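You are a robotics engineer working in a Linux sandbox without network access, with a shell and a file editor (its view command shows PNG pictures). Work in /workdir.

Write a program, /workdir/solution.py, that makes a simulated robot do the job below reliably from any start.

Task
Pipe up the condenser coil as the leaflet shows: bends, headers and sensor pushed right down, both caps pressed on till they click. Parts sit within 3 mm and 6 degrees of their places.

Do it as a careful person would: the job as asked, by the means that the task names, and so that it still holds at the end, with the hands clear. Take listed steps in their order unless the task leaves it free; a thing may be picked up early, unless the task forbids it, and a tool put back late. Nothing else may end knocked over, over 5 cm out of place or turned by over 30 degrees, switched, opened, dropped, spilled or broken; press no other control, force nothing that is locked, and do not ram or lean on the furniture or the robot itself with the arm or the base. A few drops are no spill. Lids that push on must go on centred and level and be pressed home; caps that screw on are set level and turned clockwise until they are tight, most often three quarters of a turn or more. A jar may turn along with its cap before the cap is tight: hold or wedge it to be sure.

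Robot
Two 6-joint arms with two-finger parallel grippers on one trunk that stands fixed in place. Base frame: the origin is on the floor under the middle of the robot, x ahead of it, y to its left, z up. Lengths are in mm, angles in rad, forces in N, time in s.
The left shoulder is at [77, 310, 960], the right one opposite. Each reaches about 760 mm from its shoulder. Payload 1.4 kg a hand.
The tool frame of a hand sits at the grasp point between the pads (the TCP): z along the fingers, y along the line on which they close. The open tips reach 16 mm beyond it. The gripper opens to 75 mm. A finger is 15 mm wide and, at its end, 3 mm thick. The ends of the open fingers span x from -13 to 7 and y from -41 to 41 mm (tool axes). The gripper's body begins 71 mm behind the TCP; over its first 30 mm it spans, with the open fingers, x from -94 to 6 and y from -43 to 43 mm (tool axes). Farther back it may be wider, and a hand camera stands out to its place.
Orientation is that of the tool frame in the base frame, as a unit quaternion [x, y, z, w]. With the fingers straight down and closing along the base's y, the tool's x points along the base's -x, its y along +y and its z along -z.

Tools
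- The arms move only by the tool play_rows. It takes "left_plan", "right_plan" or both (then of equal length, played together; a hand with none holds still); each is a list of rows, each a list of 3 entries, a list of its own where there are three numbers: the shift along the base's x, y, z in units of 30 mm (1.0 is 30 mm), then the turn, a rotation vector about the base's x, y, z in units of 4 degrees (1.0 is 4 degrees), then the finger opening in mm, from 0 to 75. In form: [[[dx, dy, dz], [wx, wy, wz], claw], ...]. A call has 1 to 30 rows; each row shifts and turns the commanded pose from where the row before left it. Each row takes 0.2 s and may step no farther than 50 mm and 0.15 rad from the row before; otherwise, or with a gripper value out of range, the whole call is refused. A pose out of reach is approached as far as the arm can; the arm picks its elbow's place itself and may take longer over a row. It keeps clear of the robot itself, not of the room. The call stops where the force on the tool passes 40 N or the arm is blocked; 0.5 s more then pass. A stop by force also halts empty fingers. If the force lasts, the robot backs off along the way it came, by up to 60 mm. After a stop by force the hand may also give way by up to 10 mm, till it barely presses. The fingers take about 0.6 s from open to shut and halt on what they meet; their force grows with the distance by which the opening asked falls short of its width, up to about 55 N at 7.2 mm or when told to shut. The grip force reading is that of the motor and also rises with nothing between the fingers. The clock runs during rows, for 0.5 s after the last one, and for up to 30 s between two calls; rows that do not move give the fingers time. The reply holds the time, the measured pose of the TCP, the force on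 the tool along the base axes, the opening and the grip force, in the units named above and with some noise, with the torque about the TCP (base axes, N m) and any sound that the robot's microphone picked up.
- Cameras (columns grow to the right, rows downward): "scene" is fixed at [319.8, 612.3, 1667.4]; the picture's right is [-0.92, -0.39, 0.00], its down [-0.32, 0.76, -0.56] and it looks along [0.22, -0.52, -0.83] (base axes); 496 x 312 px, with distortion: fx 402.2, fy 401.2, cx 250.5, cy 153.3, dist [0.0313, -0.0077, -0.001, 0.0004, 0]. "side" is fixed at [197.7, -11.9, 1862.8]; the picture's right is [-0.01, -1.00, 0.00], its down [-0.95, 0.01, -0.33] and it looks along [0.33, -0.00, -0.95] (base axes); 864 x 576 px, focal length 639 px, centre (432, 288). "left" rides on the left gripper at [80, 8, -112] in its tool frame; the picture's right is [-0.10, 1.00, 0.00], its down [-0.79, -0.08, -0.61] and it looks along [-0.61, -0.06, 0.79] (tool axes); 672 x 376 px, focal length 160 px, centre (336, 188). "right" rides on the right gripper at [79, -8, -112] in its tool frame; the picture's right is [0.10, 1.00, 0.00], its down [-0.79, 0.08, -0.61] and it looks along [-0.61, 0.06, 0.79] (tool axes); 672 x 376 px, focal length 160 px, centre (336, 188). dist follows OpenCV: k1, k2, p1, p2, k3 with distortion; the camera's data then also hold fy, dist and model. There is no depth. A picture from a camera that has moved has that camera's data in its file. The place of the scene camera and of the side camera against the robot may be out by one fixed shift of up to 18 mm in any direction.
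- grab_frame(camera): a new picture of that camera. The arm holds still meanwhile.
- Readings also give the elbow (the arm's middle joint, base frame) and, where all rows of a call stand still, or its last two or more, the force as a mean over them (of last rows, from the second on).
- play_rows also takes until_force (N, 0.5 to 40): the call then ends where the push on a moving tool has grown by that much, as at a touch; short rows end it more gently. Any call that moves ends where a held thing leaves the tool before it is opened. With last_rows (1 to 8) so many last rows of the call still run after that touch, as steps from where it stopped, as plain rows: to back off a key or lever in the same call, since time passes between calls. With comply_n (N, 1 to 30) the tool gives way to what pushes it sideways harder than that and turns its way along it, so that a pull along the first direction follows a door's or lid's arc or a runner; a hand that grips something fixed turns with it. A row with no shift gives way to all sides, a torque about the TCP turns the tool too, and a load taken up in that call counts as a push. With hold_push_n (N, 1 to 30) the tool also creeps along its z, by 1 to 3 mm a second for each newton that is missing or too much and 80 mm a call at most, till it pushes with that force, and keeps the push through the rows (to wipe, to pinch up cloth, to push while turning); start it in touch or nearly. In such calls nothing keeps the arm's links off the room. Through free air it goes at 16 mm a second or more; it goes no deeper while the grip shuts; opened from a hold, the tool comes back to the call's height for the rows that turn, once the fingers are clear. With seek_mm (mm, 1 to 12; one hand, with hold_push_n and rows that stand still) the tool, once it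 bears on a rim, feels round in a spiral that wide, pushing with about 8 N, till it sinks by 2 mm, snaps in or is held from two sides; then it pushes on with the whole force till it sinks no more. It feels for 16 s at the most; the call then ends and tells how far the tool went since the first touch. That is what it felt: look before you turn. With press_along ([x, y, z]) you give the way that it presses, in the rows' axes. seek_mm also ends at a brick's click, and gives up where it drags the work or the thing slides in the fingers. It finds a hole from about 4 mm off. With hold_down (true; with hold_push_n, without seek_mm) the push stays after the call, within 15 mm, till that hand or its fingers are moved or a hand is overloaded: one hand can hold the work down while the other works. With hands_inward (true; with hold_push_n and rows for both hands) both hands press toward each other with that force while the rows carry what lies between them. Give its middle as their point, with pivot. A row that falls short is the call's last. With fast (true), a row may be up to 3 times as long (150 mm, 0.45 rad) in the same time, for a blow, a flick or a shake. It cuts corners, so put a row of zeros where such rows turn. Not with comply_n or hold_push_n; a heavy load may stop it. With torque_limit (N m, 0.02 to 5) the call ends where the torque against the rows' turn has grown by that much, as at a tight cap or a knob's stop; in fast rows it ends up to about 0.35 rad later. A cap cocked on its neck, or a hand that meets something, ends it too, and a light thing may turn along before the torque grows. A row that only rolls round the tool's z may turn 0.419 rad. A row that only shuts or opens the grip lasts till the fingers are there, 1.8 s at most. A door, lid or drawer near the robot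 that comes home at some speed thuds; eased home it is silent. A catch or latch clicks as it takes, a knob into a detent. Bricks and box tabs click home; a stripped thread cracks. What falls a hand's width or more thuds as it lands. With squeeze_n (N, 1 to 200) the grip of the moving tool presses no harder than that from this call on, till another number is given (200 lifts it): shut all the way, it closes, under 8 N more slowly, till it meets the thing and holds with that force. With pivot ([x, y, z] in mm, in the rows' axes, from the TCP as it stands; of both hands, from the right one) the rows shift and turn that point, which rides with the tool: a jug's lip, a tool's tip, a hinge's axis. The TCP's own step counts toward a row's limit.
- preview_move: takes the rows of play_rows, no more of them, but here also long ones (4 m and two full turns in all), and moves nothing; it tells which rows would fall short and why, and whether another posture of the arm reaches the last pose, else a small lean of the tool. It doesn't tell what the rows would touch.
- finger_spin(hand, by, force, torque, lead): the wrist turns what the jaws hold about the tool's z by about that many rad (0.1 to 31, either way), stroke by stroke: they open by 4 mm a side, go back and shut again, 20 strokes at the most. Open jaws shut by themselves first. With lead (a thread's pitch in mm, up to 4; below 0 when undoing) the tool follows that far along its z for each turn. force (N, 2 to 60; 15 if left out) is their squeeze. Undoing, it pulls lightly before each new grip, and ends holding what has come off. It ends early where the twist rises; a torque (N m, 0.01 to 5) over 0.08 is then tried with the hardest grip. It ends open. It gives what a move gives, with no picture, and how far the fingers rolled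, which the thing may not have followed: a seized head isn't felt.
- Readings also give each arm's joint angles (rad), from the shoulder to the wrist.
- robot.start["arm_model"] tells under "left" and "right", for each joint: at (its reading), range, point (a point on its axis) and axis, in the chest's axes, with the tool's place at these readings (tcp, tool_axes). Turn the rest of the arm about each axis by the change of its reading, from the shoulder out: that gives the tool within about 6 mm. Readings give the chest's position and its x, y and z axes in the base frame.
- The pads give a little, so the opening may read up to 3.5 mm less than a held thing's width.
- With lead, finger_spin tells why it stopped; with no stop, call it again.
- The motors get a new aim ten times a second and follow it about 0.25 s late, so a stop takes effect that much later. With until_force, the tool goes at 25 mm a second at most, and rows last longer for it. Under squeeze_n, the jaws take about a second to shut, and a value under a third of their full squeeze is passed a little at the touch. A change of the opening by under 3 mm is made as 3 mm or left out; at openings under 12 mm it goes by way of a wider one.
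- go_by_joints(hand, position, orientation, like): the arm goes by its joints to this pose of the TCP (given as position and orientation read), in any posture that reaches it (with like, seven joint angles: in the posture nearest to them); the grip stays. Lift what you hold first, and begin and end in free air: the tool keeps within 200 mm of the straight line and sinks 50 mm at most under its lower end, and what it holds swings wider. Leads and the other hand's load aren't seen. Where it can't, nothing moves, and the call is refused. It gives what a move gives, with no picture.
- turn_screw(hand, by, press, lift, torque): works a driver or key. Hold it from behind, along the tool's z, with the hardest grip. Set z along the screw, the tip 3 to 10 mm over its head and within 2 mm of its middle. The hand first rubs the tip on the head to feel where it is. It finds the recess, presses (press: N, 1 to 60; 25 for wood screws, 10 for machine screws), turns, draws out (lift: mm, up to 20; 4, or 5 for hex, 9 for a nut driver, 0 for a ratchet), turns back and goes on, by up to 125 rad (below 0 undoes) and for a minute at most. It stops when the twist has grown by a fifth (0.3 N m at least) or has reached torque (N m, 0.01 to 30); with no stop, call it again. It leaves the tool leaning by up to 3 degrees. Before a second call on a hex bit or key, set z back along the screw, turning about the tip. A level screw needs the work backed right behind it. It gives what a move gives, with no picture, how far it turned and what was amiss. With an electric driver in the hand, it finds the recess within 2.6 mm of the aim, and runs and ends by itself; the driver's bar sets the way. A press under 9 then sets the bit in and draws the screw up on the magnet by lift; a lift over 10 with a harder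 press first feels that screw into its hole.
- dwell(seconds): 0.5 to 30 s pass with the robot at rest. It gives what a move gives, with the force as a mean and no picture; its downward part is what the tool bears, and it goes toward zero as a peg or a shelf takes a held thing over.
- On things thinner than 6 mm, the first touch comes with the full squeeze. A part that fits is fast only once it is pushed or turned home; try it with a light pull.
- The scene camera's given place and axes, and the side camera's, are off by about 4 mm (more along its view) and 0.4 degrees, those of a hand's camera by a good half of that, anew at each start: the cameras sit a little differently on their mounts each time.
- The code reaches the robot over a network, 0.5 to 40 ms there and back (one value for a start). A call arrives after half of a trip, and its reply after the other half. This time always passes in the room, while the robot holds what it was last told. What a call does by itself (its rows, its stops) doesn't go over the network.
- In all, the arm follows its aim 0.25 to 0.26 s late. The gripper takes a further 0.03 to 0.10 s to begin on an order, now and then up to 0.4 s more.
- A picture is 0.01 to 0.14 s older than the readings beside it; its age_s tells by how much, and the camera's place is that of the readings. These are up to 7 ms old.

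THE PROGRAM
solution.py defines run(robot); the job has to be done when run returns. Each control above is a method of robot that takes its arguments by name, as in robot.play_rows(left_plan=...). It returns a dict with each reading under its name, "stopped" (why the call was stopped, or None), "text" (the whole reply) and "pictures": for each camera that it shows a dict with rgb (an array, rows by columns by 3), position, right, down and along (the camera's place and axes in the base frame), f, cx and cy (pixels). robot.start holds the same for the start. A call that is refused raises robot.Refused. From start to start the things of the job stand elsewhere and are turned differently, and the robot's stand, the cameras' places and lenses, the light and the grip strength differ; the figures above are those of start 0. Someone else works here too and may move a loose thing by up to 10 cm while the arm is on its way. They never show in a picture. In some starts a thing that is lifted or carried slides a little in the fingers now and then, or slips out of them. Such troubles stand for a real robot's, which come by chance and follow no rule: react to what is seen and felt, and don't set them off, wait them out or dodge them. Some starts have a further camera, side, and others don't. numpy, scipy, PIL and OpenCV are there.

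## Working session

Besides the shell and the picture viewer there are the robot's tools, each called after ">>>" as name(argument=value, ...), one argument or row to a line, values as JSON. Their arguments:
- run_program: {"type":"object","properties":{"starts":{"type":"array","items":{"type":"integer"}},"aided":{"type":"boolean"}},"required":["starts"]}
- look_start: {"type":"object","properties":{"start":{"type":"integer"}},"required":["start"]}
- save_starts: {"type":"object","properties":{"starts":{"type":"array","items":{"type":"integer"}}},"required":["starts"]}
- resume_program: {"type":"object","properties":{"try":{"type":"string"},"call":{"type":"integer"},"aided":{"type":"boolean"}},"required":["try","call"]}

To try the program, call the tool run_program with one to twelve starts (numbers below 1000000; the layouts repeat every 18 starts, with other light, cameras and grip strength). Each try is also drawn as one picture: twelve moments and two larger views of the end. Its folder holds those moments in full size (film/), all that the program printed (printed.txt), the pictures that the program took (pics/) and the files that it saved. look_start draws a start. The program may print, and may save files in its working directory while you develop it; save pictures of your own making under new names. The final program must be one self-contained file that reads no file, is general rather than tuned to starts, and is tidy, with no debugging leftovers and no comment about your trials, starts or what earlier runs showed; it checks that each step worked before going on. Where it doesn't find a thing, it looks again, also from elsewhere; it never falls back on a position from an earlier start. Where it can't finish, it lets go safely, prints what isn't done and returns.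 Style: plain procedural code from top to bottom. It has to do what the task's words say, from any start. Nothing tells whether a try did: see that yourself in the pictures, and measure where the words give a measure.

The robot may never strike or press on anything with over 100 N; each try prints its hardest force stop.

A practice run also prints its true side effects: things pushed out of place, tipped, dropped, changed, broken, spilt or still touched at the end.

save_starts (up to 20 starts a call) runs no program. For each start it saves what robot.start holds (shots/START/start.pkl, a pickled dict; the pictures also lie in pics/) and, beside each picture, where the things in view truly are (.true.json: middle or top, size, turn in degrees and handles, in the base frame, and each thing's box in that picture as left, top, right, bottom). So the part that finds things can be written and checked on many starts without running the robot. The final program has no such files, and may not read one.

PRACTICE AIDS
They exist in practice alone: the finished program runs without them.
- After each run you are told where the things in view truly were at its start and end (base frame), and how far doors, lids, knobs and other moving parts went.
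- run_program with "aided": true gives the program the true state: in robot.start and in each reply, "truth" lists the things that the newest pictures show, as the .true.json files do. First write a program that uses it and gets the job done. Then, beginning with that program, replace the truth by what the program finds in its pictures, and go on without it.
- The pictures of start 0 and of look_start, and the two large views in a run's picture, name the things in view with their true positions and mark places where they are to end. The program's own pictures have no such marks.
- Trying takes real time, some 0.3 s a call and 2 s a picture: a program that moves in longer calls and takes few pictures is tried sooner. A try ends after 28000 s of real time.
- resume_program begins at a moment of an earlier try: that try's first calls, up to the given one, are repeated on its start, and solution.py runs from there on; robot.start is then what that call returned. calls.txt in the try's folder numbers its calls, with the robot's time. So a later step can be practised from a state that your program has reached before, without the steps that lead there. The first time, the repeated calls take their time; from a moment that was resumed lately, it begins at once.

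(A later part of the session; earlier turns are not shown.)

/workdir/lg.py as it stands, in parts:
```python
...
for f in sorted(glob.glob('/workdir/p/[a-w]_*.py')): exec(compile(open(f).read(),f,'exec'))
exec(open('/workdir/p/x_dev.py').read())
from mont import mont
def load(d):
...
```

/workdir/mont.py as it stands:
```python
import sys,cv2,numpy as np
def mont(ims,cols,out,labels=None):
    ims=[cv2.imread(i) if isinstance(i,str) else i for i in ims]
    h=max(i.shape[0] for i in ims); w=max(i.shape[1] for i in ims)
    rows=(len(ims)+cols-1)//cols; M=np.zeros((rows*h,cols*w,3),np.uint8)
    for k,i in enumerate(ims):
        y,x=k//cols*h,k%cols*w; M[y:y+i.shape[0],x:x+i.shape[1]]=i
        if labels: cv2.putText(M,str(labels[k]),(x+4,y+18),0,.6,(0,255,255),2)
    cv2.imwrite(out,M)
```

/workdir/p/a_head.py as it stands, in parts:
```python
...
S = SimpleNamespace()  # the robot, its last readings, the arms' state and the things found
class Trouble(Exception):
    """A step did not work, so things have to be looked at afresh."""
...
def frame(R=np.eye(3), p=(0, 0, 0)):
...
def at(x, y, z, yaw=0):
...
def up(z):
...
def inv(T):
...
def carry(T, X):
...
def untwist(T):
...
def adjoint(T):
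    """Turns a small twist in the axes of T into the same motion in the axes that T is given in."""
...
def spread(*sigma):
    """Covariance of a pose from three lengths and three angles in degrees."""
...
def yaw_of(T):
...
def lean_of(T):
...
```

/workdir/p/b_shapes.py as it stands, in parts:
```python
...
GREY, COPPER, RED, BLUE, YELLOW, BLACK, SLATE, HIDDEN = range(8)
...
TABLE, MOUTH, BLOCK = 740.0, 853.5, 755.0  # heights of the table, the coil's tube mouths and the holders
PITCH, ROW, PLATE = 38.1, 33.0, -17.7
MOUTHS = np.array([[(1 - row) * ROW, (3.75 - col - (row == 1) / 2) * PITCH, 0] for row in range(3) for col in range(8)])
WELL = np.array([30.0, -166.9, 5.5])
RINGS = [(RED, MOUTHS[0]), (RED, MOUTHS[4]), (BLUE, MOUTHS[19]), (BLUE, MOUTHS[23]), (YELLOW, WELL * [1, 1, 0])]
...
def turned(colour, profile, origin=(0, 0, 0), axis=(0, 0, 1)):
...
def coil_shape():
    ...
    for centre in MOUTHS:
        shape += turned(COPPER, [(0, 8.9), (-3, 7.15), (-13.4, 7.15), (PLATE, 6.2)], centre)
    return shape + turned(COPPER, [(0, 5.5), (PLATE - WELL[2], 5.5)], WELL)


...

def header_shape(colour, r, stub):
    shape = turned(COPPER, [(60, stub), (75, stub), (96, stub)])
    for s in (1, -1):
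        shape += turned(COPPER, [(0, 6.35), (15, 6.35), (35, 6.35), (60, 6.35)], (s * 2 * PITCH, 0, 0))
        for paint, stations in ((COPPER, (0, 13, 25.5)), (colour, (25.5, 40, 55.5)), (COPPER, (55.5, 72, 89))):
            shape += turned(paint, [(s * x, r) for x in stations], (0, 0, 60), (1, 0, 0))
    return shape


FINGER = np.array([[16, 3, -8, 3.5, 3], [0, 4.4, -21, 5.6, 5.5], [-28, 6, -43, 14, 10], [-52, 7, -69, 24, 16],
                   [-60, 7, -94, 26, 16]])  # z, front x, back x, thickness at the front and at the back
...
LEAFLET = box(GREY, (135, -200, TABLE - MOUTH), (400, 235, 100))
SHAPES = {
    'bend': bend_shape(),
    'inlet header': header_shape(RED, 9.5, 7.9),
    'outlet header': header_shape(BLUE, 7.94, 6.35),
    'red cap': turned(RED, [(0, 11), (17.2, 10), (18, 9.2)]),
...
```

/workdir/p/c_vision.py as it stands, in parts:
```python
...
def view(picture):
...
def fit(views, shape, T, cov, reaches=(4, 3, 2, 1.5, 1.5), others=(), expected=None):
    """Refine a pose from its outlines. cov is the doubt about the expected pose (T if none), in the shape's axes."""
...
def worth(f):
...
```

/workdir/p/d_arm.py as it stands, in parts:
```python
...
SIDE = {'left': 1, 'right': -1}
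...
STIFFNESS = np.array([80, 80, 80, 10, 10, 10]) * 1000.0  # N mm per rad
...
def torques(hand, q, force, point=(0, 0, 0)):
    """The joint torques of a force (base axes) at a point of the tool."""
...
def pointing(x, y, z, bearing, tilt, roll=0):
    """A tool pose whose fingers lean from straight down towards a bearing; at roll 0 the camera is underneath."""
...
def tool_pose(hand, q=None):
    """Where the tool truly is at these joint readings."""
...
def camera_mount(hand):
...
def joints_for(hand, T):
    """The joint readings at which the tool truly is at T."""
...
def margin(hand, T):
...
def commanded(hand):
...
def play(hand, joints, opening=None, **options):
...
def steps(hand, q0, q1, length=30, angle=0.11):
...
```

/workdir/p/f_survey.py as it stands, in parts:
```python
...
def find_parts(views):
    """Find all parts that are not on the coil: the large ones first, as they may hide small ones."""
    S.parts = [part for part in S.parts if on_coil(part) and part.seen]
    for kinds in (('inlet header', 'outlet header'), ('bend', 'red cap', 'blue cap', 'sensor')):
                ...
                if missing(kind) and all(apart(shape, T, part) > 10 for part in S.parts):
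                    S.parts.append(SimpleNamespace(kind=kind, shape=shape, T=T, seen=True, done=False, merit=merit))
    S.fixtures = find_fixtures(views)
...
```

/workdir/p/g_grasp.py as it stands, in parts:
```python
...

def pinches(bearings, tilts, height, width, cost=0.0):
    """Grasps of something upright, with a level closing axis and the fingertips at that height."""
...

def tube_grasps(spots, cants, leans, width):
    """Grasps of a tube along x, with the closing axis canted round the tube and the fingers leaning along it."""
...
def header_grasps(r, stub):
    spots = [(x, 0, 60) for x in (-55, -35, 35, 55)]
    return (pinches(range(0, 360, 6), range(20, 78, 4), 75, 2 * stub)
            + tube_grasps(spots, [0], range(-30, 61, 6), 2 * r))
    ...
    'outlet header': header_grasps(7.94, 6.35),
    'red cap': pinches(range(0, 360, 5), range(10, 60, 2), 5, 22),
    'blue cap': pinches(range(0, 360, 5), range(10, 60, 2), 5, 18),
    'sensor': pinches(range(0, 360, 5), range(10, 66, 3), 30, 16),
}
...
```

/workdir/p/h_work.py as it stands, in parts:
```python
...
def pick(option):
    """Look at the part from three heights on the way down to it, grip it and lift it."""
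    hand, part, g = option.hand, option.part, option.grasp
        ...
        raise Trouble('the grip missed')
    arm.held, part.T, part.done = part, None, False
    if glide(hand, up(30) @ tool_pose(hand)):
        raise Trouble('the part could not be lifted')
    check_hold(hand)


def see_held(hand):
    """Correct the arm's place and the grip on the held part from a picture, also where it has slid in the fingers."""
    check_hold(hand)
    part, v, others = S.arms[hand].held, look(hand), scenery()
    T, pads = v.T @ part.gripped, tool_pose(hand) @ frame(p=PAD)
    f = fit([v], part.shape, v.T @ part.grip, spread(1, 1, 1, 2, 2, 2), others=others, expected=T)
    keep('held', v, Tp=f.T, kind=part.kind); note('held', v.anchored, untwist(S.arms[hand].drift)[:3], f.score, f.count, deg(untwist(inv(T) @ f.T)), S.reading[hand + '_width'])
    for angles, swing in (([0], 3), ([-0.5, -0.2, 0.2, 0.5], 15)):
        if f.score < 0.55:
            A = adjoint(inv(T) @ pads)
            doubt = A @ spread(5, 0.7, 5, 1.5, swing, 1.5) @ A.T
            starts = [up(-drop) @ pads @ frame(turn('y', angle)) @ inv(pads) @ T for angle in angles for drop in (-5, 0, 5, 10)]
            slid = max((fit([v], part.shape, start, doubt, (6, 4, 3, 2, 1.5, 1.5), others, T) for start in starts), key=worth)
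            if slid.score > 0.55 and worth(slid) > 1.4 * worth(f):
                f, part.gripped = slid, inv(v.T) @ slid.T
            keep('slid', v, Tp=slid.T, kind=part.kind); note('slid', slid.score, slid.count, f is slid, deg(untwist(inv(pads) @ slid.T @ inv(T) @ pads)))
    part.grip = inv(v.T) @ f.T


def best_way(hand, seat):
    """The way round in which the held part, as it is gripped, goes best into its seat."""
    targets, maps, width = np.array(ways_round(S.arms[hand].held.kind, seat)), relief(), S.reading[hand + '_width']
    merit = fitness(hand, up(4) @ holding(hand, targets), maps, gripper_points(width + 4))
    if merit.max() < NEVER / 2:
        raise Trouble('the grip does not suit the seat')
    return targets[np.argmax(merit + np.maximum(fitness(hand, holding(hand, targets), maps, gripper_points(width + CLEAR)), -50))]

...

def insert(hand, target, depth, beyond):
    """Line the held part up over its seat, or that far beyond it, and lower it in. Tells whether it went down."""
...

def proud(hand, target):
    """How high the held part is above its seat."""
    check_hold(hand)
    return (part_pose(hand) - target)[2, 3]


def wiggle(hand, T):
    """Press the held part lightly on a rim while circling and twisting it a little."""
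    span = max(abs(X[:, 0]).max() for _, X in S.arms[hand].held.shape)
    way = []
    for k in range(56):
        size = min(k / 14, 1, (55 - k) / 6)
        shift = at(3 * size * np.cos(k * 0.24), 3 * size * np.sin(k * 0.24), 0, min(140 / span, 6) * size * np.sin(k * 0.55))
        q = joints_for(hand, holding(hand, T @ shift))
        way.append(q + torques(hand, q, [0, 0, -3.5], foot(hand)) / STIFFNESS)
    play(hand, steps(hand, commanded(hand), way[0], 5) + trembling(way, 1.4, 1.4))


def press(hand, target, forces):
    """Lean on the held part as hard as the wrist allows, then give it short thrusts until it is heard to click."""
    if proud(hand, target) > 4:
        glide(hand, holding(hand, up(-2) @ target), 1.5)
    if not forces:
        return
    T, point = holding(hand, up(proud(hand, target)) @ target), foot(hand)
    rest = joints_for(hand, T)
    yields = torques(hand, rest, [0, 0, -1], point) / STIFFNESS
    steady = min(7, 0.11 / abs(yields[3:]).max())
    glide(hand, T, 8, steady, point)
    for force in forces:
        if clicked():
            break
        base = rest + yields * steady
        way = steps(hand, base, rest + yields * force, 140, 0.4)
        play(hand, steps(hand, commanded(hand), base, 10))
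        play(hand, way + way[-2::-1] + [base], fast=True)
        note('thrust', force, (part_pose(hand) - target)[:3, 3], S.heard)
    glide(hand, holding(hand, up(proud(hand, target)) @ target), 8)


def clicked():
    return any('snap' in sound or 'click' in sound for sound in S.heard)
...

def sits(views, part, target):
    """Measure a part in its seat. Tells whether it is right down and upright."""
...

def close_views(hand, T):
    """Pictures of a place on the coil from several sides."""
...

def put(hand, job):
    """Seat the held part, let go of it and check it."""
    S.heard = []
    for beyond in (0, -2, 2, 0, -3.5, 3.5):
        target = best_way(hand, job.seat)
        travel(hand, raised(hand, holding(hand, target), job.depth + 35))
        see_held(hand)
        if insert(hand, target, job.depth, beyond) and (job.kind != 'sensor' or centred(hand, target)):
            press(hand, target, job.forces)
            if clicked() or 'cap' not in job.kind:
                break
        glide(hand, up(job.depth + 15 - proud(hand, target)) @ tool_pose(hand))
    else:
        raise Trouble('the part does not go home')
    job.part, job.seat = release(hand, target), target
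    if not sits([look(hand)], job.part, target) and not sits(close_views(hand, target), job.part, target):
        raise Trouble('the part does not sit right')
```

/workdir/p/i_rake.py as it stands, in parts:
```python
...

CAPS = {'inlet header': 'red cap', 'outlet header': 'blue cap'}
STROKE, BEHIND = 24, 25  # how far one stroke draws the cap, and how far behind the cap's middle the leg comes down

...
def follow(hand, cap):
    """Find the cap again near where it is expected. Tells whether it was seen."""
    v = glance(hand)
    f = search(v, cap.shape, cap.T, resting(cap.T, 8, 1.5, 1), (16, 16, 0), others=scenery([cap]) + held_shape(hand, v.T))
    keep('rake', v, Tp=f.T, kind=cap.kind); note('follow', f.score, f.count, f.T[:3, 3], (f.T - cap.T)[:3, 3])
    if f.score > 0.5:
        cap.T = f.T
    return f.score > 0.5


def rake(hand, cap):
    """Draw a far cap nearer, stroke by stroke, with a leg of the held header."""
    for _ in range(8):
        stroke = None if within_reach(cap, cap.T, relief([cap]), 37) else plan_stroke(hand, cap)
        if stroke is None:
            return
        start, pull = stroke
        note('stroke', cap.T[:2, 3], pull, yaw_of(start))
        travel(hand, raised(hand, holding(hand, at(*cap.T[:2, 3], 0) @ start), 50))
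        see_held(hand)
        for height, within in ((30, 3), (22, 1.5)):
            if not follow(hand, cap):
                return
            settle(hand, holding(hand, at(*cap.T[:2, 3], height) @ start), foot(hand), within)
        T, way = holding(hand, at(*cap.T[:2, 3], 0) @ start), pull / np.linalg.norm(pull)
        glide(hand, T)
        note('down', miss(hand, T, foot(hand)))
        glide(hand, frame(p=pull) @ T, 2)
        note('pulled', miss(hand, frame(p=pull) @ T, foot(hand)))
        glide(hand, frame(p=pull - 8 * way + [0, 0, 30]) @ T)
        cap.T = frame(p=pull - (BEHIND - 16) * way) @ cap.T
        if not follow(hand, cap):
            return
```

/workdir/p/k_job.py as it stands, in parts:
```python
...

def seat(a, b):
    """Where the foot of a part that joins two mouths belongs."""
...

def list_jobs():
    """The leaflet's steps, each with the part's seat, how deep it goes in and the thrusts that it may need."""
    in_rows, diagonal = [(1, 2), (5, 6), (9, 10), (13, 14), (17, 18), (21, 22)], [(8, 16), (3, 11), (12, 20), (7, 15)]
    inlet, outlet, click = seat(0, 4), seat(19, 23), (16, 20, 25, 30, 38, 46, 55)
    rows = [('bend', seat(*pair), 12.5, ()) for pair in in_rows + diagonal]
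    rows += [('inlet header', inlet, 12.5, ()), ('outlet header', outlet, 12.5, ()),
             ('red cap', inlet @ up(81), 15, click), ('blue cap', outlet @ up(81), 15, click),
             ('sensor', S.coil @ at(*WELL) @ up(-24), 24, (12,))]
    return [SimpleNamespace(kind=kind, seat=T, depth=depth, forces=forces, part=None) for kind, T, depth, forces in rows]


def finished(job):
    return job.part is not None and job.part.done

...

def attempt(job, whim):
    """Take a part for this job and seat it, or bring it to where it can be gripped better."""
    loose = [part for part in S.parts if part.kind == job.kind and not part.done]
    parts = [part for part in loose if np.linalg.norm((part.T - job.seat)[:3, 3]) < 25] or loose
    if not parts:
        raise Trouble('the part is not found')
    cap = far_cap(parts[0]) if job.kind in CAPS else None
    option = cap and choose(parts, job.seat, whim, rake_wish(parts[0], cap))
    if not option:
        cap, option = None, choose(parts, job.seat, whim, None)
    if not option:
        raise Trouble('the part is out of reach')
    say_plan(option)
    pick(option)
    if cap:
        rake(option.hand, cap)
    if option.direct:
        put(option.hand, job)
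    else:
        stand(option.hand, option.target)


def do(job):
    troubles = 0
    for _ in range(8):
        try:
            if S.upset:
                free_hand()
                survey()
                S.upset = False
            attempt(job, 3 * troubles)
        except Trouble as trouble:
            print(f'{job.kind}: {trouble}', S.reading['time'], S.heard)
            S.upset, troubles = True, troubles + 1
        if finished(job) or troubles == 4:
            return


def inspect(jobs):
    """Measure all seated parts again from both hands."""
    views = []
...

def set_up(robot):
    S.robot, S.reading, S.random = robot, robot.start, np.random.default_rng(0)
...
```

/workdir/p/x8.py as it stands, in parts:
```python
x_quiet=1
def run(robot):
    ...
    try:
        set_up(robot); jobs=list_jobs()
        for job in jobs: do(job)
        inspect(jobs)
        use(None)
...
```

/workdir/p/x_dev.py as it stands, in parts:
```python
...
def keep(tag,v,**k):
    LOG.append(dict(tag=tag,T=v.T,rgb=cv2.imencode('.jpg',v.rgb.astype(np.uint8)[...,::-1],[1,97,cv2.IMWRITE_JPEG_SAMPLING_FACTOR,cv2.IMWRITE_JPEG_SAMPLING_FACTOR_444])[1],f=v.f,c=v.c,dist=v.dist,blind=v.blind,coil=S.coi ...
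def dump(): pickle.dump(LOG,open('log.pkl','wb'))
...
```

```bash
cd /workdir; python3 - <<'E'
s=open('p/b_shapes.py').read()
old=s[s.index("def header_shape"):s.index("FINGER = ")]
new='''def header_shape(colour, r, stub):
    shape = turned(COPPER, [(60, stub), (75, stub), (95, stub)])
    for s in (1, -1):
        shape += turned(COPPER, [(1.1, 6.05), (15, 6.05), (35, 6.05), (60, 6.05)], (s * 2 * PITCH, 0, 0))
        for paint, stations in ((COPPER, (0, 13, 27.3)), (colour, (27.3, 42, 57.1)), (COPPER, (57.1, 72, 88.8))):
            shape += turned(paint, [(s * x, r) for x in stations], (0, 0, 60), (1, 0, 0))
    return shape


'''
s=s.replace(old,new).replace("header_shape(RED, 9.5, 7.9)","header_shape(RED, 9.25, 7.6)").replace("header_shape(BLUE, 7.94, 6.35)","header_shape(BLUE, 7.7, 5.95)")
s=s.replace("38.1, 33.0, -17.7","38.1, 33.0, -17.9").replace("[30.0, -166.9, 5.5]","[30.1, -167.0, 5.2]").replace("[(0, 8.9), (-3, 7.15), (-13.4, 7.15), (PLATE, 6.2)]","[(0, 8.55), (-2.8, 7.12), (-13.4, 7.12), (PLATE, 6.05)]").replace("[(0, 5.5), (PLATE - WELL[2], 5.5)]","[(0, 5.4), (PLATE - WELL[2], 5.4)]")
open('p/b_shapes.py','w').write(s)
E
python3 t33.py 025_start113 1330 1720; python3 - <<'E'
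import sys; sys.path.insert(0,'/workdir')
from lg import *
L=load('025_start101'); print([(e['tag'],round(e['time'])) for e in L[-22:]])
E
```

```text
1342 outlet header 0.82 580 [-0.41 -1.21  0.01 -2.16  0.32 -2.62] | 0.83 584 [-0.46 -1.7   0.04 -2.58  0.34 -2.86] sd [0.09 0.28 0.09 0.34 0.07 0.16] mid 0.83
1347 outlet header 0.80 564 [-0.38 -1.35 -0.11 -1.85  0.45 -2.88] | 0.79 572 [-0.4  -1.95 -0.02 -2.35  0.41 -3.2 ] sd [0.07 0.27 0.11 0.33 0.08 0.15] mid 0.79
1352 outlet header 0.72 447 [-0.45 -0.45  0.15 -0.84  0.26 -4.15] | 0.73 462 [-0.44 -3.55  0.28 -3.38  0.31 -4.31] sd [0.12 0.72 0.11 0.6  0.08 0.24] mid 0.73
1495 outlet header 0.72 501 [ 1.   -1.86  0.12 -0.53 -0.41 -3.04] | 0.84 591 [ 0.57 -7.28  0.41 -5.77 -0.28 -3.57] sd [0.12 0.37 0.06 0.53 0.06 0.24] mid 0.83
1505 outlet header 0.83 504 [ 1.31  1.14 -0.15 -0.5   0.02 -2.17] | 0.86 525 [ 1.48  1.9  -0.12  0.39 -0.06 -2.27] sd [0.13 0.39 0.08 0.52 0.08 0.22] mid 0.85
1514 outlet header 0.81 508 [ 1.31  1.09 -0.1  -0.18 -0.02 -2.12] | 0.82 510 [ 1.46  1.53 -0.09  0.43 -0.07 -2.38] sd [0.14 0.41 0.07 0.53 0.08 0.25] mid 0.82
1547 outlet header 0.71 471 [ 1.38 -1.44 -0.09  0.06 -0.1  -4.39] | 0.86 588 [ 0.53 -9.23  0.42 -7.63  0.3  -5.43] sd [0.1  0.37 0.07 0.49 0.07 0.2 ] mid 0.86
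1552 outlet header 0.68 458 [ 1.18 -1.52 -0.09 -0.41  0.05 -4.15] | 0.84 570 [ 0.26 -9.19  0.4  -7.28  0.46 -5.64] sd [0.1  0.41 0.07 0.55 0.07 0.22] mid 0.84
1566 outlet header 0.86 524 [ 0.93  0.65  0.25 -0.86  0.15 -1.87] | 0.87 525 [ 1.02  1.07  0.25 -0.34  0.12 -2.01] sd [0.12 0.44 0.09 0.53 0.08 0.23] mid 0.86
1578 outlet header 0.86 523 [ 0.89  0.62  0.2  -1.09  0.25 -1.74] | 0.87 525 [ 0.96  0.88  0.2  -0.81  0.23 -1.84] sd [0.12 0.44 0.09 0.52 0.08 0.23] mid 0.87
1611 outlet header 0.90 523 [ 0.64 -1.07 -0.16 -0.32  0.46 -3.8 ] | 0.90 522 [ 0.58 -1.64 -0.15 -0.91  0.5  -3.87] sd [0.1  0.39 0.1  0.46 0.09 0.22] mid 0.90
1616 outlet header 0.91 546 [ 0.78  0.58  0.2  -0.66  0.25 -2.5 ] | 0.92 543 [ 0.86  1.09  0.21 -0.03  0.23 -2.7 ] sd [0.1  0.45 0.09 0.54 0.08 0.24] mid 0.92
1629 outlet header 0.92 528 [ 0.83  0.02  0.07 -0.62  0.39 -2.82] | 0.92 532 [ 0.87  0.28  0.07 -0.38  0.37 -2.89] sd [0.11 0.53 0.09 0.59 0.08 0.25] mid 0.92
1633 outlet header 0.90 494 [ 0.66 -0.22 -0.08 -0.17  0.5  -3.27] | 0.91 502 [ 0.71 -0.26 -0.07 -0.19  0.48 -3.41] sd [0.11 0.53 0.09 0.58 0.09 0.26] mid 0.91
1666 outlet header 0.77 462 [ 0.61 -0.98 -0.34  0.35  0.56 -4.14] | 0.87 528 [ 0.07 -7.18 -0.05 -5.71  0.83 -4.38] sd [0.1  0.44 0.1  0.52 0.09 0.22] mid 0.86
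1671 outlet header 0.73 419 [ 0.59 -1.78 -0.31 -0.29  0.55 -4.34] | 0.88 501 [ 0.09 -6.88 -0.01 -5.48  0.75 -4.35] sd [0.1  0.38 0.1  0.49 0.09 0.22] mid 0.87
1676 outlet header 0.74 417 [ 0.6  -1.51 -0.21 -0.5   0.48 -4.12] | 0.90 516 [ 0.16 -6.37  0.16 -5.75  0.63 -3.92] sd [0.11 0.55 0.1  0.68 0.09 0.27] mid 0.88
[('held', 1102), ('held', 1127), ('held', 1136), ('held', 1141), ('held', 1154), ('held', 1164), ('free', 1190), ('free', 1220), ('free', 1220), ('free', 1220), ('free', 1220), ('free', 1220), ('free', 1220), ('free', 1220), ('free', 1220), ('free', 1220), ('free', 1220), ('free', 1220), ('free', 1220), ('free', 1220), ('free', 1220), ('free', 1220)]
```

```bash
cd /workdir; cp -r p p_old5; python3 - <<'E'
s=open('p/h_work.py').read()
def sub(a,b,new):
    global s
    i=s.index(a); j=s.index(b,i) if b else len(s)
    s=s[:i]+new+s[j:]
s=s.replace('''on the way down to it, grip it and lift it."""''','''on the way down to it, and grip it."""''')
sub("    arm.held, part.T, part.done = part, None, False","def best_way",'''    arm.held, part.T, part.done = part, None, False


def lift(hand, height):
    if glide(hand, up(height) @ tool_pose(hand)):
        raise Trouble('the part could not be lifted')
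    check_hold(hand)


def see_held(hand):
    """Correct the arm's place and the grip on the held part from a picture, also where it has slid in the fingers."""
    check_hold(hand)
    part, v, others = S.arms[hand].held, look(hand), scenery()
    T = v.T @ part.gripped
    A = adjoint(inv(T) @ tool_pose(hand) @ frame(p=PAD))
    firm, loose, far = spread(1, 1, 1, 2, 2, 2), A @ spread(2.5, 1, 2.5, 5, 6, 5) @ A.T, (6, 4, 3, 2, 1.5, 1.5)
    if part.kind in CAPS:  # a header swings easily in the fingers, and shows it well
        f = fit([v], part.shape, v.T @ part.grip, loose, far, others, T)
    else:
        f = fit([v], part.shape, v.T @ part.grip, firm, others=others, expected=T)
    keep('held', v, Tp=f.T, kind=part.kind, gripped=T); note('held', v.anchored, untwist(S.arms[hand].drift)[:3], f.score, f.count, deg(untwist(inv(T) @ f.T)), S.reading[hand + '_width'])
    for doubt, poor, gain in ((firm, 0.72, 1.25), (loose, 0.55, 1.4)):
        if f.score < poor:
            doubt = doubt + resting(T, 0, 6, 0)
            slid = max((fit([v], part.shape, up(-drop) @ T, doubt, far, others, T) for drop in (-4, 0, 4, 8, 12)), key=worth)
            if slid.score > 0.6 and worth(slid) > gain * worth(f):
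                f, part.gripped = slid, inv(v.T) @ slid.T
            keep('slid', v, Tp=slid.T, kind=part.kind); note('slid', slid.score, slid.count, f is slid, (slid.T - T)[:3, 3], deg(untwist(inv(T) @ slid.T))[3:])
    part.grip = inv(v.T) @ f.T


''')
sub("def insert(","def clicked",'''def proud(hand, target):
    """How high the held part is above its seat."""
    check_hold(hand)
    return (part_pose(hand) - target)[2, 3]


def half_span(kind):
    """How far a part's legs are from its middle."""
    return 2 * PITCH if kind in CAPS else PITCH / 2 * (kind == 'bend')


def astray(kind, T, target):
    """How far beside its place the worse leg of a part is."""
    legs = [[s * half_span(kind), 0, 0] for s in (1, -1)]
    return np.linalg.norm((carry(T, legs) - carry(target, legs))[:, :2], axis=1).max()


def line_up(hand, T):
    """Bring the held part to T in free air, by eye."""
    kind = S.arms[hand].held.kind
    settle(hand, holding(hand, up(9) @ T), foot(hand), 3, height=6)
    for count in range(5):
        see_held(hand)
        note('hover', (part_pose(hand) - T)[:3, 3], np.degrees(part_pose(hand)[:2, 2]), astray(kind, part_pose(hand), T))
        if count and astray(kind, part_pose(hand), T) < 1.4 + half_span(kind) / 100:
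            break
        settle(hand, holding(hand, T), foot(hand), 1.1, 3)


def wiggle(hand, T, sunk):
    """Press the held part lightly on a rim while circling and twisting it a little, until it sinks that far."""
    twisting = min(140 / max(half_span(S.arms[hand].held.kind), 1), 6)
    for first in range(0, 60, 20):
        way = []
        for k in range(first, first + 20):
            size = min(k / 14, 1)
            shift = at(3 * size * np.cos(k * 0.24), 3 * size * np.sin(k * 0.24), 0, twisting * size * np.sin(k * 0.55))
            q = joints_for(hand, holding(hand, T @ shift))
            way.append(q + torques(hand, q, [0, 0, -1.7], foot(hand)) / STIFFNESS)
        if play(hand, steps(hand, commanded(hand), way[0], 5) + trembling(way, 1.4, 1.4)) or proud(hand, T) < -sunk:
            break


def insert(hand, target, depth, beyond):
    """Lower the held part into its seat, aiming that far beyond it. Tells whether it is seen to have gone in."""
    sight = (target - holding(hand, target) @ camera_mount(hand))[:3, 3] * [1, 1, 0]
    aim = frame(p=beyond * sight / np.linalg.norm(sight) - 3 * skid(hand, target)) @ target
    note('aim', (aim - target)[:2, 3])
    line_up(hand, up(depth + 7) @ aim)
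    for height in (depth - 7, max(depth - 14, -2)):
        glide(hand, holding(hand, up(height) @ aim), 1.5)
        note('sunk', (part_pose(hand) - target)[:3, 3], np.degrees(part_pose(hand)[:2, 2]))
    if proud(hand, target) > depth - 6:
        wiggle(hand, target @ up(depth - 1), 5)
        note('wiggled', (part_pose(hand) - target)[:3, 3], np.degrees(part_pose(hand)[:2, 2]))
    if not -6 < proud(hand, target) < depth - 5:
        return False
    glide(hand, holding(hand, up(max(proud(hand, target) - 5, -2)) @ target), 1.5)
    see_held(hand)
    note('centred', (part_pose(hand) - target)[:3, 3], np.degrees(part_pose(hand)[:2, 2]), astray(S.arms[hand].held.kind, part_pose(hand), target))
    return astray(S.arms[hand].held.kind, part_pose(hand), target) < 4.5 and -6 < proud(hand, target) < depth - 5


def push_down(hand, target):
    """Take the held part right down in its seat and hold it upright there."""
    for _ in range(3):
        if proud(hand, target) < 3 and lean_of(part_pose(hand)) < 2:
            break
        glide(hand, holding(hand, up(-2) @ target), 1.5)
        see_held(hand)
        note('pushed', (part_pose(hand) - target)[:3, 3], np.degrees(part_pose(hand)[:2, 2]))


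def thrust(hand, target, forces):
    """Lean on the held part as hard as the wrist allows, then give it short thrusts until it is heard to click.

    This ends at once where the part turns out not to rest on anything.
    """
    T, point = holding(hand, up(proud(hand, target)) @ target), foot(hand)
    rest = joints_for(hand, T)
    yields = torques(hand, rest, [0, 0, -1], point) / STIFFNESS
    steady = min(7, 0.11 / abs(yields[3:]).max())
    base = rest + yields * steady
    stopped = glide(hand, T, 8, steady, point)
    for force in forces:
        if stopped or clicked() or proud(hand, target) < -7:
            break
        way = steps(hand, base, rest + yields * force, 140, 0.4)
        stopped = play(hand, steps(hand, commanded(hand), base, 10)) or play(hand, way + way[-2::-1] + [base], fast=True)
        note('thrust', force, (part_pose(hand) - target)[:3, 3], S.heard)
    glide(hand, holding(hand, up(np.clip(proud(hand, target), -1, 4)) @ target), 8)


''')
sub("def sits(","def close_views",'''def measure(views, part, target):
    """The best fit of a part that should be in its seat, from the nearest pictures together and from each alone."""
    near = sorted((v for v in views if v.anchored), key=lambda v: np.linalg.norm((v.T - target)[:3, 3]))[:3] or views[:1]
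    others, doubt = scenery([part]), spread(0.8, 0.8, 5, 4, 4, 1.5)
    for group in [near] + [[v] for v in near if len(near) > 1]:
        f = fit(group, part.shape, target, doubt, (5, 4, 3, 2, 1.5, 1.5), others)
        keep('free', group[0], Tp=f.T, kind=part.kind); note('seen', part.kind, len(group), group[0].anchored, f.score, f.count, (f.T - target)[:3, 3], np.degrees(f.T[:2, 2]))
        if f.score > 0.55 and f.count > 25:
            return f.T
    return None


def judge(views, job):
    """Measure a job's part. Tells whether it is right down and upright, or None if the pictures do not show that.

    A cap that has clicked is one piece with its header, so that is measured in its place.
    """
    base = job.on or job
    T = measure(views, base.part, base.seat)
    if T is None:
        return None
    good = abs(T - base.seat)[2, 3] < 2.5 and lean_of(T) < (3 if base.kind in CAPS else 8)
    base.part.T = base.seat if good else T
    job.part.T, job.part.done = base.part.T @ inv(base.seat) @ job.seat, good
    job.entered = astray(base.kind, T, base.seat) < 3.5 and (T - base.seat)[2, 3] < base.depth - 5
    return good


''')
sub("def put(",None,'''def put(hand, job):
    """Bring the held part over its seat and put it in; a cap until it clicks. Tells which way round it went in."""
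    S.heard = []
    for beyond in (0, -2, 1.5, -3.5, 0, -1, 3, -2):
        target = best_way(hand, job.seat)
        travel(hand, raised(hand, holding(hand, target), job.depth + 35))
        see_held(hand)
        if insert(hand, target, job.depth, beyond):
            push_down(hand, target)
            if job.forces:
                thrust(hand, target, job.forces)
            if clicked() or not job.on:
                return target
        lift(hand, job.depth + 15 - proud(hand, target))
    raise Trouble('the part does not go home')


def leave(hand, job, target):
    """Let go of a part in its seat and check it, from several sides if need be."""
    job.part, job.seat = release(hand, target), target
    if not judge([look(hand)], job):
        verdict = judge(close_views(hand, target), job)
        if verdict is None:
            S.parts, job.part = [part for part in S.parts if part is not job.part], None
        if not verdict:
            raise Trouble('the part does not sit right')


''')
open('p/h_work.py','w').write(s)

s=open('p/i_rake.py').read()
s=s.replace("CAPS = {'inlet header': 'red cap', 'outlet header': 'blue cap'}\n","")
open('p/i_rake.py','w').write(s)
s=open('p/b_shapes.py').read()
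s=s.replace("SHAPES = {","CAPS = {'inlet header': 'red cap', 'outlet header': 'blue cap'}\nSHAPES = {")
open('p/b_shapes.py','w').write(s)
E
```

```text
(no output)
```

```bash
cd /workdir; python3 - <<'E'
def edit(f):
    global s,name
    if 'name' in globals() and name: open(name,'w').write(s)
    name=f
    if f: s=open(f).read()
def sub(a,b,new):
    global s
    i=s.index(a); j=s.index(b,i) if b else len(s)
    s=s[:i]+new+s[j:]
def rep(a,b):
    global s
    assert a in s,a
    s=s.replace(a,b)
edit('p/h_work.py')
sub("def push_down","def thrust",'''def push_down(hand, target):
    """Take the held part right down in its seat and hold it upright there."""
    for force in (0, 4, 0):
        if proud(hand, target) < 4 and lean_of(part_pose(hand)) < 2:
            break
        if force and proud(hand, target) >= 4:
            glide(hand, holding(hand, target), 3, force, foot(hand))
        glide(hand, holding(hand, up(-2) @ target), 2)
        see_held(hand)
        note('pushed', (part_pose(hand) - target)[:3, 3], np.degrees(part_pose(hand)[:2, 2]))


''')
edit('p/g_grasp.py')
sub("def pinches(","def tube_grasps",'''def pinches(bearings, tilts, height, width, past=0.0, cost=0.0):
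    """Grasps of something upright, with a level closing axis and the fingertips at that height, that far past its middle."""
    return [grasp(pointing(0, 0, 0, b, t)[:3, :3], carry(at(0, 0, height, b), (past, 0, 0)), TIP, width, cost + 0.2 * abs(t - 35))
            for b in bearings for t in tilts]


def cap_grasps(width):
    """The flatter the hand lies, the higher it has to grip to keep its camera off the table."""
    return pinches(range(0, 360, 5), range(10, 53, 2), 5, width, 1.5) + pinches(range(0, 360, 5), (54, 56, 58), 8.5, width, 2.5, 8)


''')
rep("75, 2 * stub)","75, 2 * stub, 3)")
rep("pinches(range(0, 360, 5), range(10, 60, 2), 5, 22)","cap_grasps(22)")
rep("pinches(range(0, 360, 5), range(10, 60, 2), 5, 18)","cap_grasps(18)")
rep("range(10, 66, 3), 30, 16)","range(10, 66, 3), 30, 16, 2.5)")
edit('p/i_rake.py')
sub("def rake(hand",None,'''def rake(hand, cap):
    """Draw a far cap nearer, stroke by stroke, with a leg of the held header."""
    for _ in range(8):
        stroke = None if within_reach(cap, cap.T, relief([cap]), 37) else plan_stroke(hand, cap)
        if stroke is None:
            return
        start, pull = stroke
        note('stroke', cap.T[:2, 3], pull, yaw_of(start))
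        travel(hand, raised(hand, holding(hand, at(*cap.T[:2, 3], 0) @ start), 50))
        see_held(hand)
        for height, within in ((30, 3), (22, 1.5)):
            follow(hand, cap)
            settle(hand, holding(hand, at(*cap.T[:2, 3], height) @ start), foot(hand), within)
        T, way = holding(hand, at(*cap.T[:2, 3], 0) @ start), pull / np.linalg.norm(pull)
        glide(hand, T)
        note('down', miss(hand, T, foot(hand)))
        glide(hand, frame(p=pull) @ T, 2)
        note('pulled', miss(hand, frame(p=pull) @ T, foot(hand)))
        glide(hand, frame(p=pull - 8 * way + [0, 0, 30]) @ T)
        cap.T = frame(p=pull - (BEHIND - 16) * way) @ cap.T
        if not follow(hand, cap):
            travel(hand, raised(hand, tool_pose(hand), 90))
            follow(hand, cap)


''')
rep('''    """Find the cap again near where it is expected. Tells whether it was seen."""
''','''    """Find the cap again near where it is expected. Tells whether it was seen; it must be if it is in plain view."""
''')
rep('''    if f.score > 0.5:
        cap.T = f.T
    return f.score > 0.5''','''    if f.points > 60 and f.score < 0.3:
        raise Trouble('the cap is not where it was')
    if f.score > 0.5 and f.count > 15:
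        cap.T = f.T
    return cap.T is f.T''')
edit('p/k_job.py')
sub("def list_jobs","def finished",'''def list_jobs():
    """The leaflet's steps, each with the part's seat, how deep it goes in, the thrusts it may need and what it sits on."""
    def job(kind, T, depth=12.5, forces=(), on=None):
        return SimpleNamespace(kind=kind, seat=T, depth=depth, forces=forces, on=on, part=None, entered=False)

    in_rows, diagonal = [(1, 2), (5, 6), (9, 10), (13, 14), (17, 18), (21, 22)], [(8, 16), (3, 11), (12, 20), (7, 15)]
    headers = [job('inlet header', seat(0, 4)), job('outlet header', seat(19, 23))]
    caps = [job(CAPS[on.kind], on.seat @ up(81), 15, (16, 20, 25, 30, 36, 44, 52), on) for on in headers]
    sensor = job('sensor', S.coil @ at(*WELL) @ up(-24), 24, (12,))
    return [job('bend', seat(*pair)) for pair in in_rows + diagonal] + headers + caps + [sensor]


''')
sub("def attempt","def set_up",'''def attempt(job, whim):
    """Take a part for this job and seat it, or bring it to where it can be gripped better."""
    parts = [job.part] if job.part else [part for part in S.parts if part.kind == job.kind and not on_coil(part)]
    if not parts:
        raise Trouble('the part is not found')
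    cap = far_cap(parts[0]) if job.kind in CAPS else None
    option = cap and choose(parts, job.seat, whim, rake_wish(parts[0], cap))
    if not option:
        cap, option = None, choose(parts, job.seat, whim, None)
    if not option:
        raise Trouble('the part is out of reach')
    say_plan(option)
    hand, in_place = option.hand, job.part and job.entered and option.direct and not cap
    pick(option)
    job.part = None
    if in_place:
        target = min(ways_round(job.kind, job.seat), key=lambda T: np.linalg.norm(T - part_pose(hand)))
        see_held(hand)
        push_down(hand, target)
        return leave(hand, job, target)
    lift(hand, 30)
    if cap:
        rake(hand, cap)
    if option.direct:
        leave(hand, job, put(hand, job))
    else:
        stand(hand, option.target)


def do(job):
    troubles = 0
    for _ in range(8):
        if finished(job) or troubles == 4 or job.on and not finished(job.on):
            return
        try:
            if S.upset:
                free_hand()
                survey()
                S.upset = False
            attempt(job, 3 * troubles)
        except Trouble as trouble:
            print(f'{job.kind}: {trouble}', S.reading['time'], S.heard)
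            S.upset, troubles = True, troubles + 1


def inspect(jobs):
    """Measure all seated parts again from both hands."""
    views = []
    for hand, side in SIDE.items():
        use(hand)
        views += close_views(hand, S.coil @ at(0, 90 * side, 20))
    for v in views: keep('end', v, anchored=v.anchored)
    for job in filter(finished, jobs):
        if not any(other.on is job and other.part for other in jobs):
            judge(views, job)


''')
edit('p/f_survey.py')
rep("if on_coil(part) and part.seen]","if on_coil(part)]")
rep("T=T, seen=True, done","T=T, done")
edit('p/x_dev.py')
rep("time=S.reading['time'],**k))","time=S.reading['time'],truth=getattr(S,'truth',None),**k))")
edit('p/x8.py')
rep("        set_up(robot);","""        grab=robot.grab_frame
        class Wrap:
            def __getattr__(self,n): return getattr(robot,n)
            def grab_frame(self,**k):
                r=grab(**k); S.truth=r.get('truth'); return r
        set_up(Wrap());""")
edit(None)
E
./mk.sh x_dev.py x8.py; time python3 t17.py 3 13 2 10 2>&1 | tail -30
```

```text
== 3 [664. -14.]
0 0s  sight [-5.] PLAN 0s  bend right 71 [ 497. -164.  745.] tilt 54 cant 0 50.8 margin [26. 25.] gap [2. 4.]
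0 0s  sight [-5.] PLAN 0s  bend right 73 [487.   4. 745.] tilt 46 cant 0 50.8 margin [46. 32.] gap [2. 4.]
0 1s VIA [ 370. -120.] sight [12.] PLAN 0s VIA [ 370. -120.] bend right 120 [ 500. -206.  745.] tilt 0 cant 0 12.7 margin [27. 48.] gap [ 6. 12.]
1 0s  sight [6.] PLAN 0s  bend left 119 [ 370. -120.  740.] tilt 54 cant 0 12.7 margin [52. 28.] gap [6. 6.]
NO PLAN red cap
NO PLAN blue cap
0 0s  sight [12.] PLAN 0s  sensor right 127 [ 486. -394.  740.] tilt 52 cant 0 16 margin [36. 28.] gap [8. 0.]
== 13 [637. -50.]
0 1s  sight [12.] PLAN 0s  sensor right 128 [ 560. -363.  740.] tilt 46 cant 0 16 margin [23. 40.] gap [8. 0.]
== 2 [667.   7.]
0 0s  sight [-5.] PLAN 0s  bend right 68 [ 482. -122.  745.] tilt 56 cant 0 50.8 margin [32. 21.] gap [2. 4.]
0 0s  sight [12.] PLAN 0s  red cap left 87 [705. 344. 740.] tilt 54 cant 0 22 margin [36.  9.] gap [4. 8.]
== 10 [655. -17.]
real	1m2.450s
user	1m1.450s
sys	0m1.280s
```

```bash
cd /workdir; cat > t36.py <<'E'
from t25 import *
jobs=full(3); upto(jobs,12)
cap=[p for p in S.parts if p.kind=='red cap'][0]
maps=relief(); hand='left'
for P in (cap.T[:3,3],jobs[12].seat[:3,3]):
  for h in (8.5,):
    print(P,h)
    for t in range(52,62,2):
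        G=pinches(range(-90,90,5),[t],h,22,2.5); poses=at(*P)@np.array([g.T for g in G])
        c=clearance(maps,poses,gripper_points(38)); r=reach_merit(hand,poses)
        print('%2d'%t,''.join(' ' if b<0 else '.' if a<0 else str(int(min(a,9))) for a,b in zip(c,r)),np.minimum(margin(hand,poses),margin(hand,up(20)@poses)).max().round())
E
python3 t36.py; python3 - <<'E'
import sys; sys.path.insert(0,'/workdir')
from lg import *
print(load('025_start111')[0]['coil'][:3,3])
E
```

```text
[561. 242. 740.] 8.5
52 666666666666664444644644444........  62.0
54 444444444444444444444444444........  60.0
56 ...................................  58.0
58 ..................................   54.0
60 ..................................   53.0
[697.    52.67 922.  ] 8.5
52                                      -10.0
54                                      -2.0
56             88888                    7.0
58           88888888                   15.0
60          88888888888                 23.0
[646.12   1.97 853.51]
```

```bash
cd /workdir; cat > ed.py <<'E'
s=None; name=None
def edit(f):
    global s,name
    if name: open(name,'w').write(s)
    name=f
    if f: s=open(f).read()
def sub(a,b,new):
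    global s
    i=s.index(a); j=s.index(b,i) if b else len(s)
    s=s[:i]+new+s[j:]
def rep(a,b):
    global s
    assert a in s,a
    s=s.replace(a,b)
E
python3 - <<'E'
from ed import *
edit('p/g_grasp.py')
sub("    return pinches(range(0, 360, 5), range(10, 53, 2), 5","def tube_grasps",'''    around = range(0, 360, 5)
    return (pinches(around, range(10, 53, 2), 5, width, 1.5) + pinches(around, [54], 8, width, 2, 8)
            + pinches(around, [56], 12.2, width, 0.5, 25))


''')
edit('p/k_job.py')
rep("part=None, entered=False)","part=None, entered=False, tries=0)")
rep('''    if not option:
        raise Trouble('the part is out of reach')''','''    if not option:
        if job.on and far_cap(job.on.part):  # the header has to come off again, to rake the cap nearer
            job.on.part.done = False
        raise Trouble('the part is out of reach')''')
sub("def do(job)","def inspect",'''def next_job(jobs):
    """The first step that is not done, can be done now and has not been given up."""
    ready = [job for job in jobs if not finished(job) and job.tries < TRIES and (job.on is None or finished(job.on))]
    return ready[0] if ready else None


def work(jobs):
    while next_job(jobs):
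        job = next_job(jobs)
        try:
            if S.upset:
                free_hand()
                survey()
                S.upset = False
            attempt(job, min(2 * job.tries, 8))
        except Trouble as trouble:
            print(f'{job.kind}: {trouble}', S.reading['time'], S.heard)
            S.upset = True
        job.tries += 1


''')
rep("def seat(a, b):","TRIES = 6\n\n\ndef seat(a, b):")
edit('p/h_work.py')
rep('''    job.entered = astray(base.kind, T, base.seat) < 3.5 and (T - base.seat)[2, 3] < base.depth - 5
''','''    job.entered = astray(base.kind, T, base.seat) < 3.5 and (T - base.seat)[2, 3] < base.depth - 5
    base.part.done = base.part.done and job.entered
''')
edit('p/x8.py')
rep("for job in jobs: do(job)\n        inspect(jobs)","work(jobs)\n        inspect(jobs)\n        work(jobs)")
edit(None)
E
./mk.sh x_dev.py x8.py; cat p/x8.py; python3 t17.py 3 2>&1 | tail -4
```

```text
x_quiet=1
def run(robot):
    jobs=[]
    try:
        grab=robot.grab_frame
        class Wrap:
            def __getattr__(self,n): return getattr(robot,n)
            def grab_frame(self,**k):
                r=grab(**k); S.truth=r.get('truth'); return r
        set_up(Wrap()); jobs=list_jobs()
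        work(jobs)
        inspect(jobs)
        work(jobs)
        use(None)
    finally:
        dump(); print('done',''.join(str(int(finished(j))) for j in jobs),S.reading['time'])
1 0s  sight [6.] PLAN 0s  bend left 119 [ 370. -120.  740.] tilt 54 cant 0 12.7 margin [52. 28.] gap [6. 6.]
0 5s  sight [12.] PLAN 0s  red cap left 45 [561. 242. 740.] tilt 56 cant 0 22 margin [32. 14.] gap [0. 8.]
0 8s  sight [12.] PLAN 0s  blue cap right 39 [ 765. -412.  740.] tilt 56 cant 0 18 margin [ 5. 53.] gap [0. 8.]
0 0s  sight [12.] PLAN 0s  sensor right 127 [ 486. -394.  740.] tilt 52 cant 0 16 margin [36. 28.] gap [8. 0.]
```

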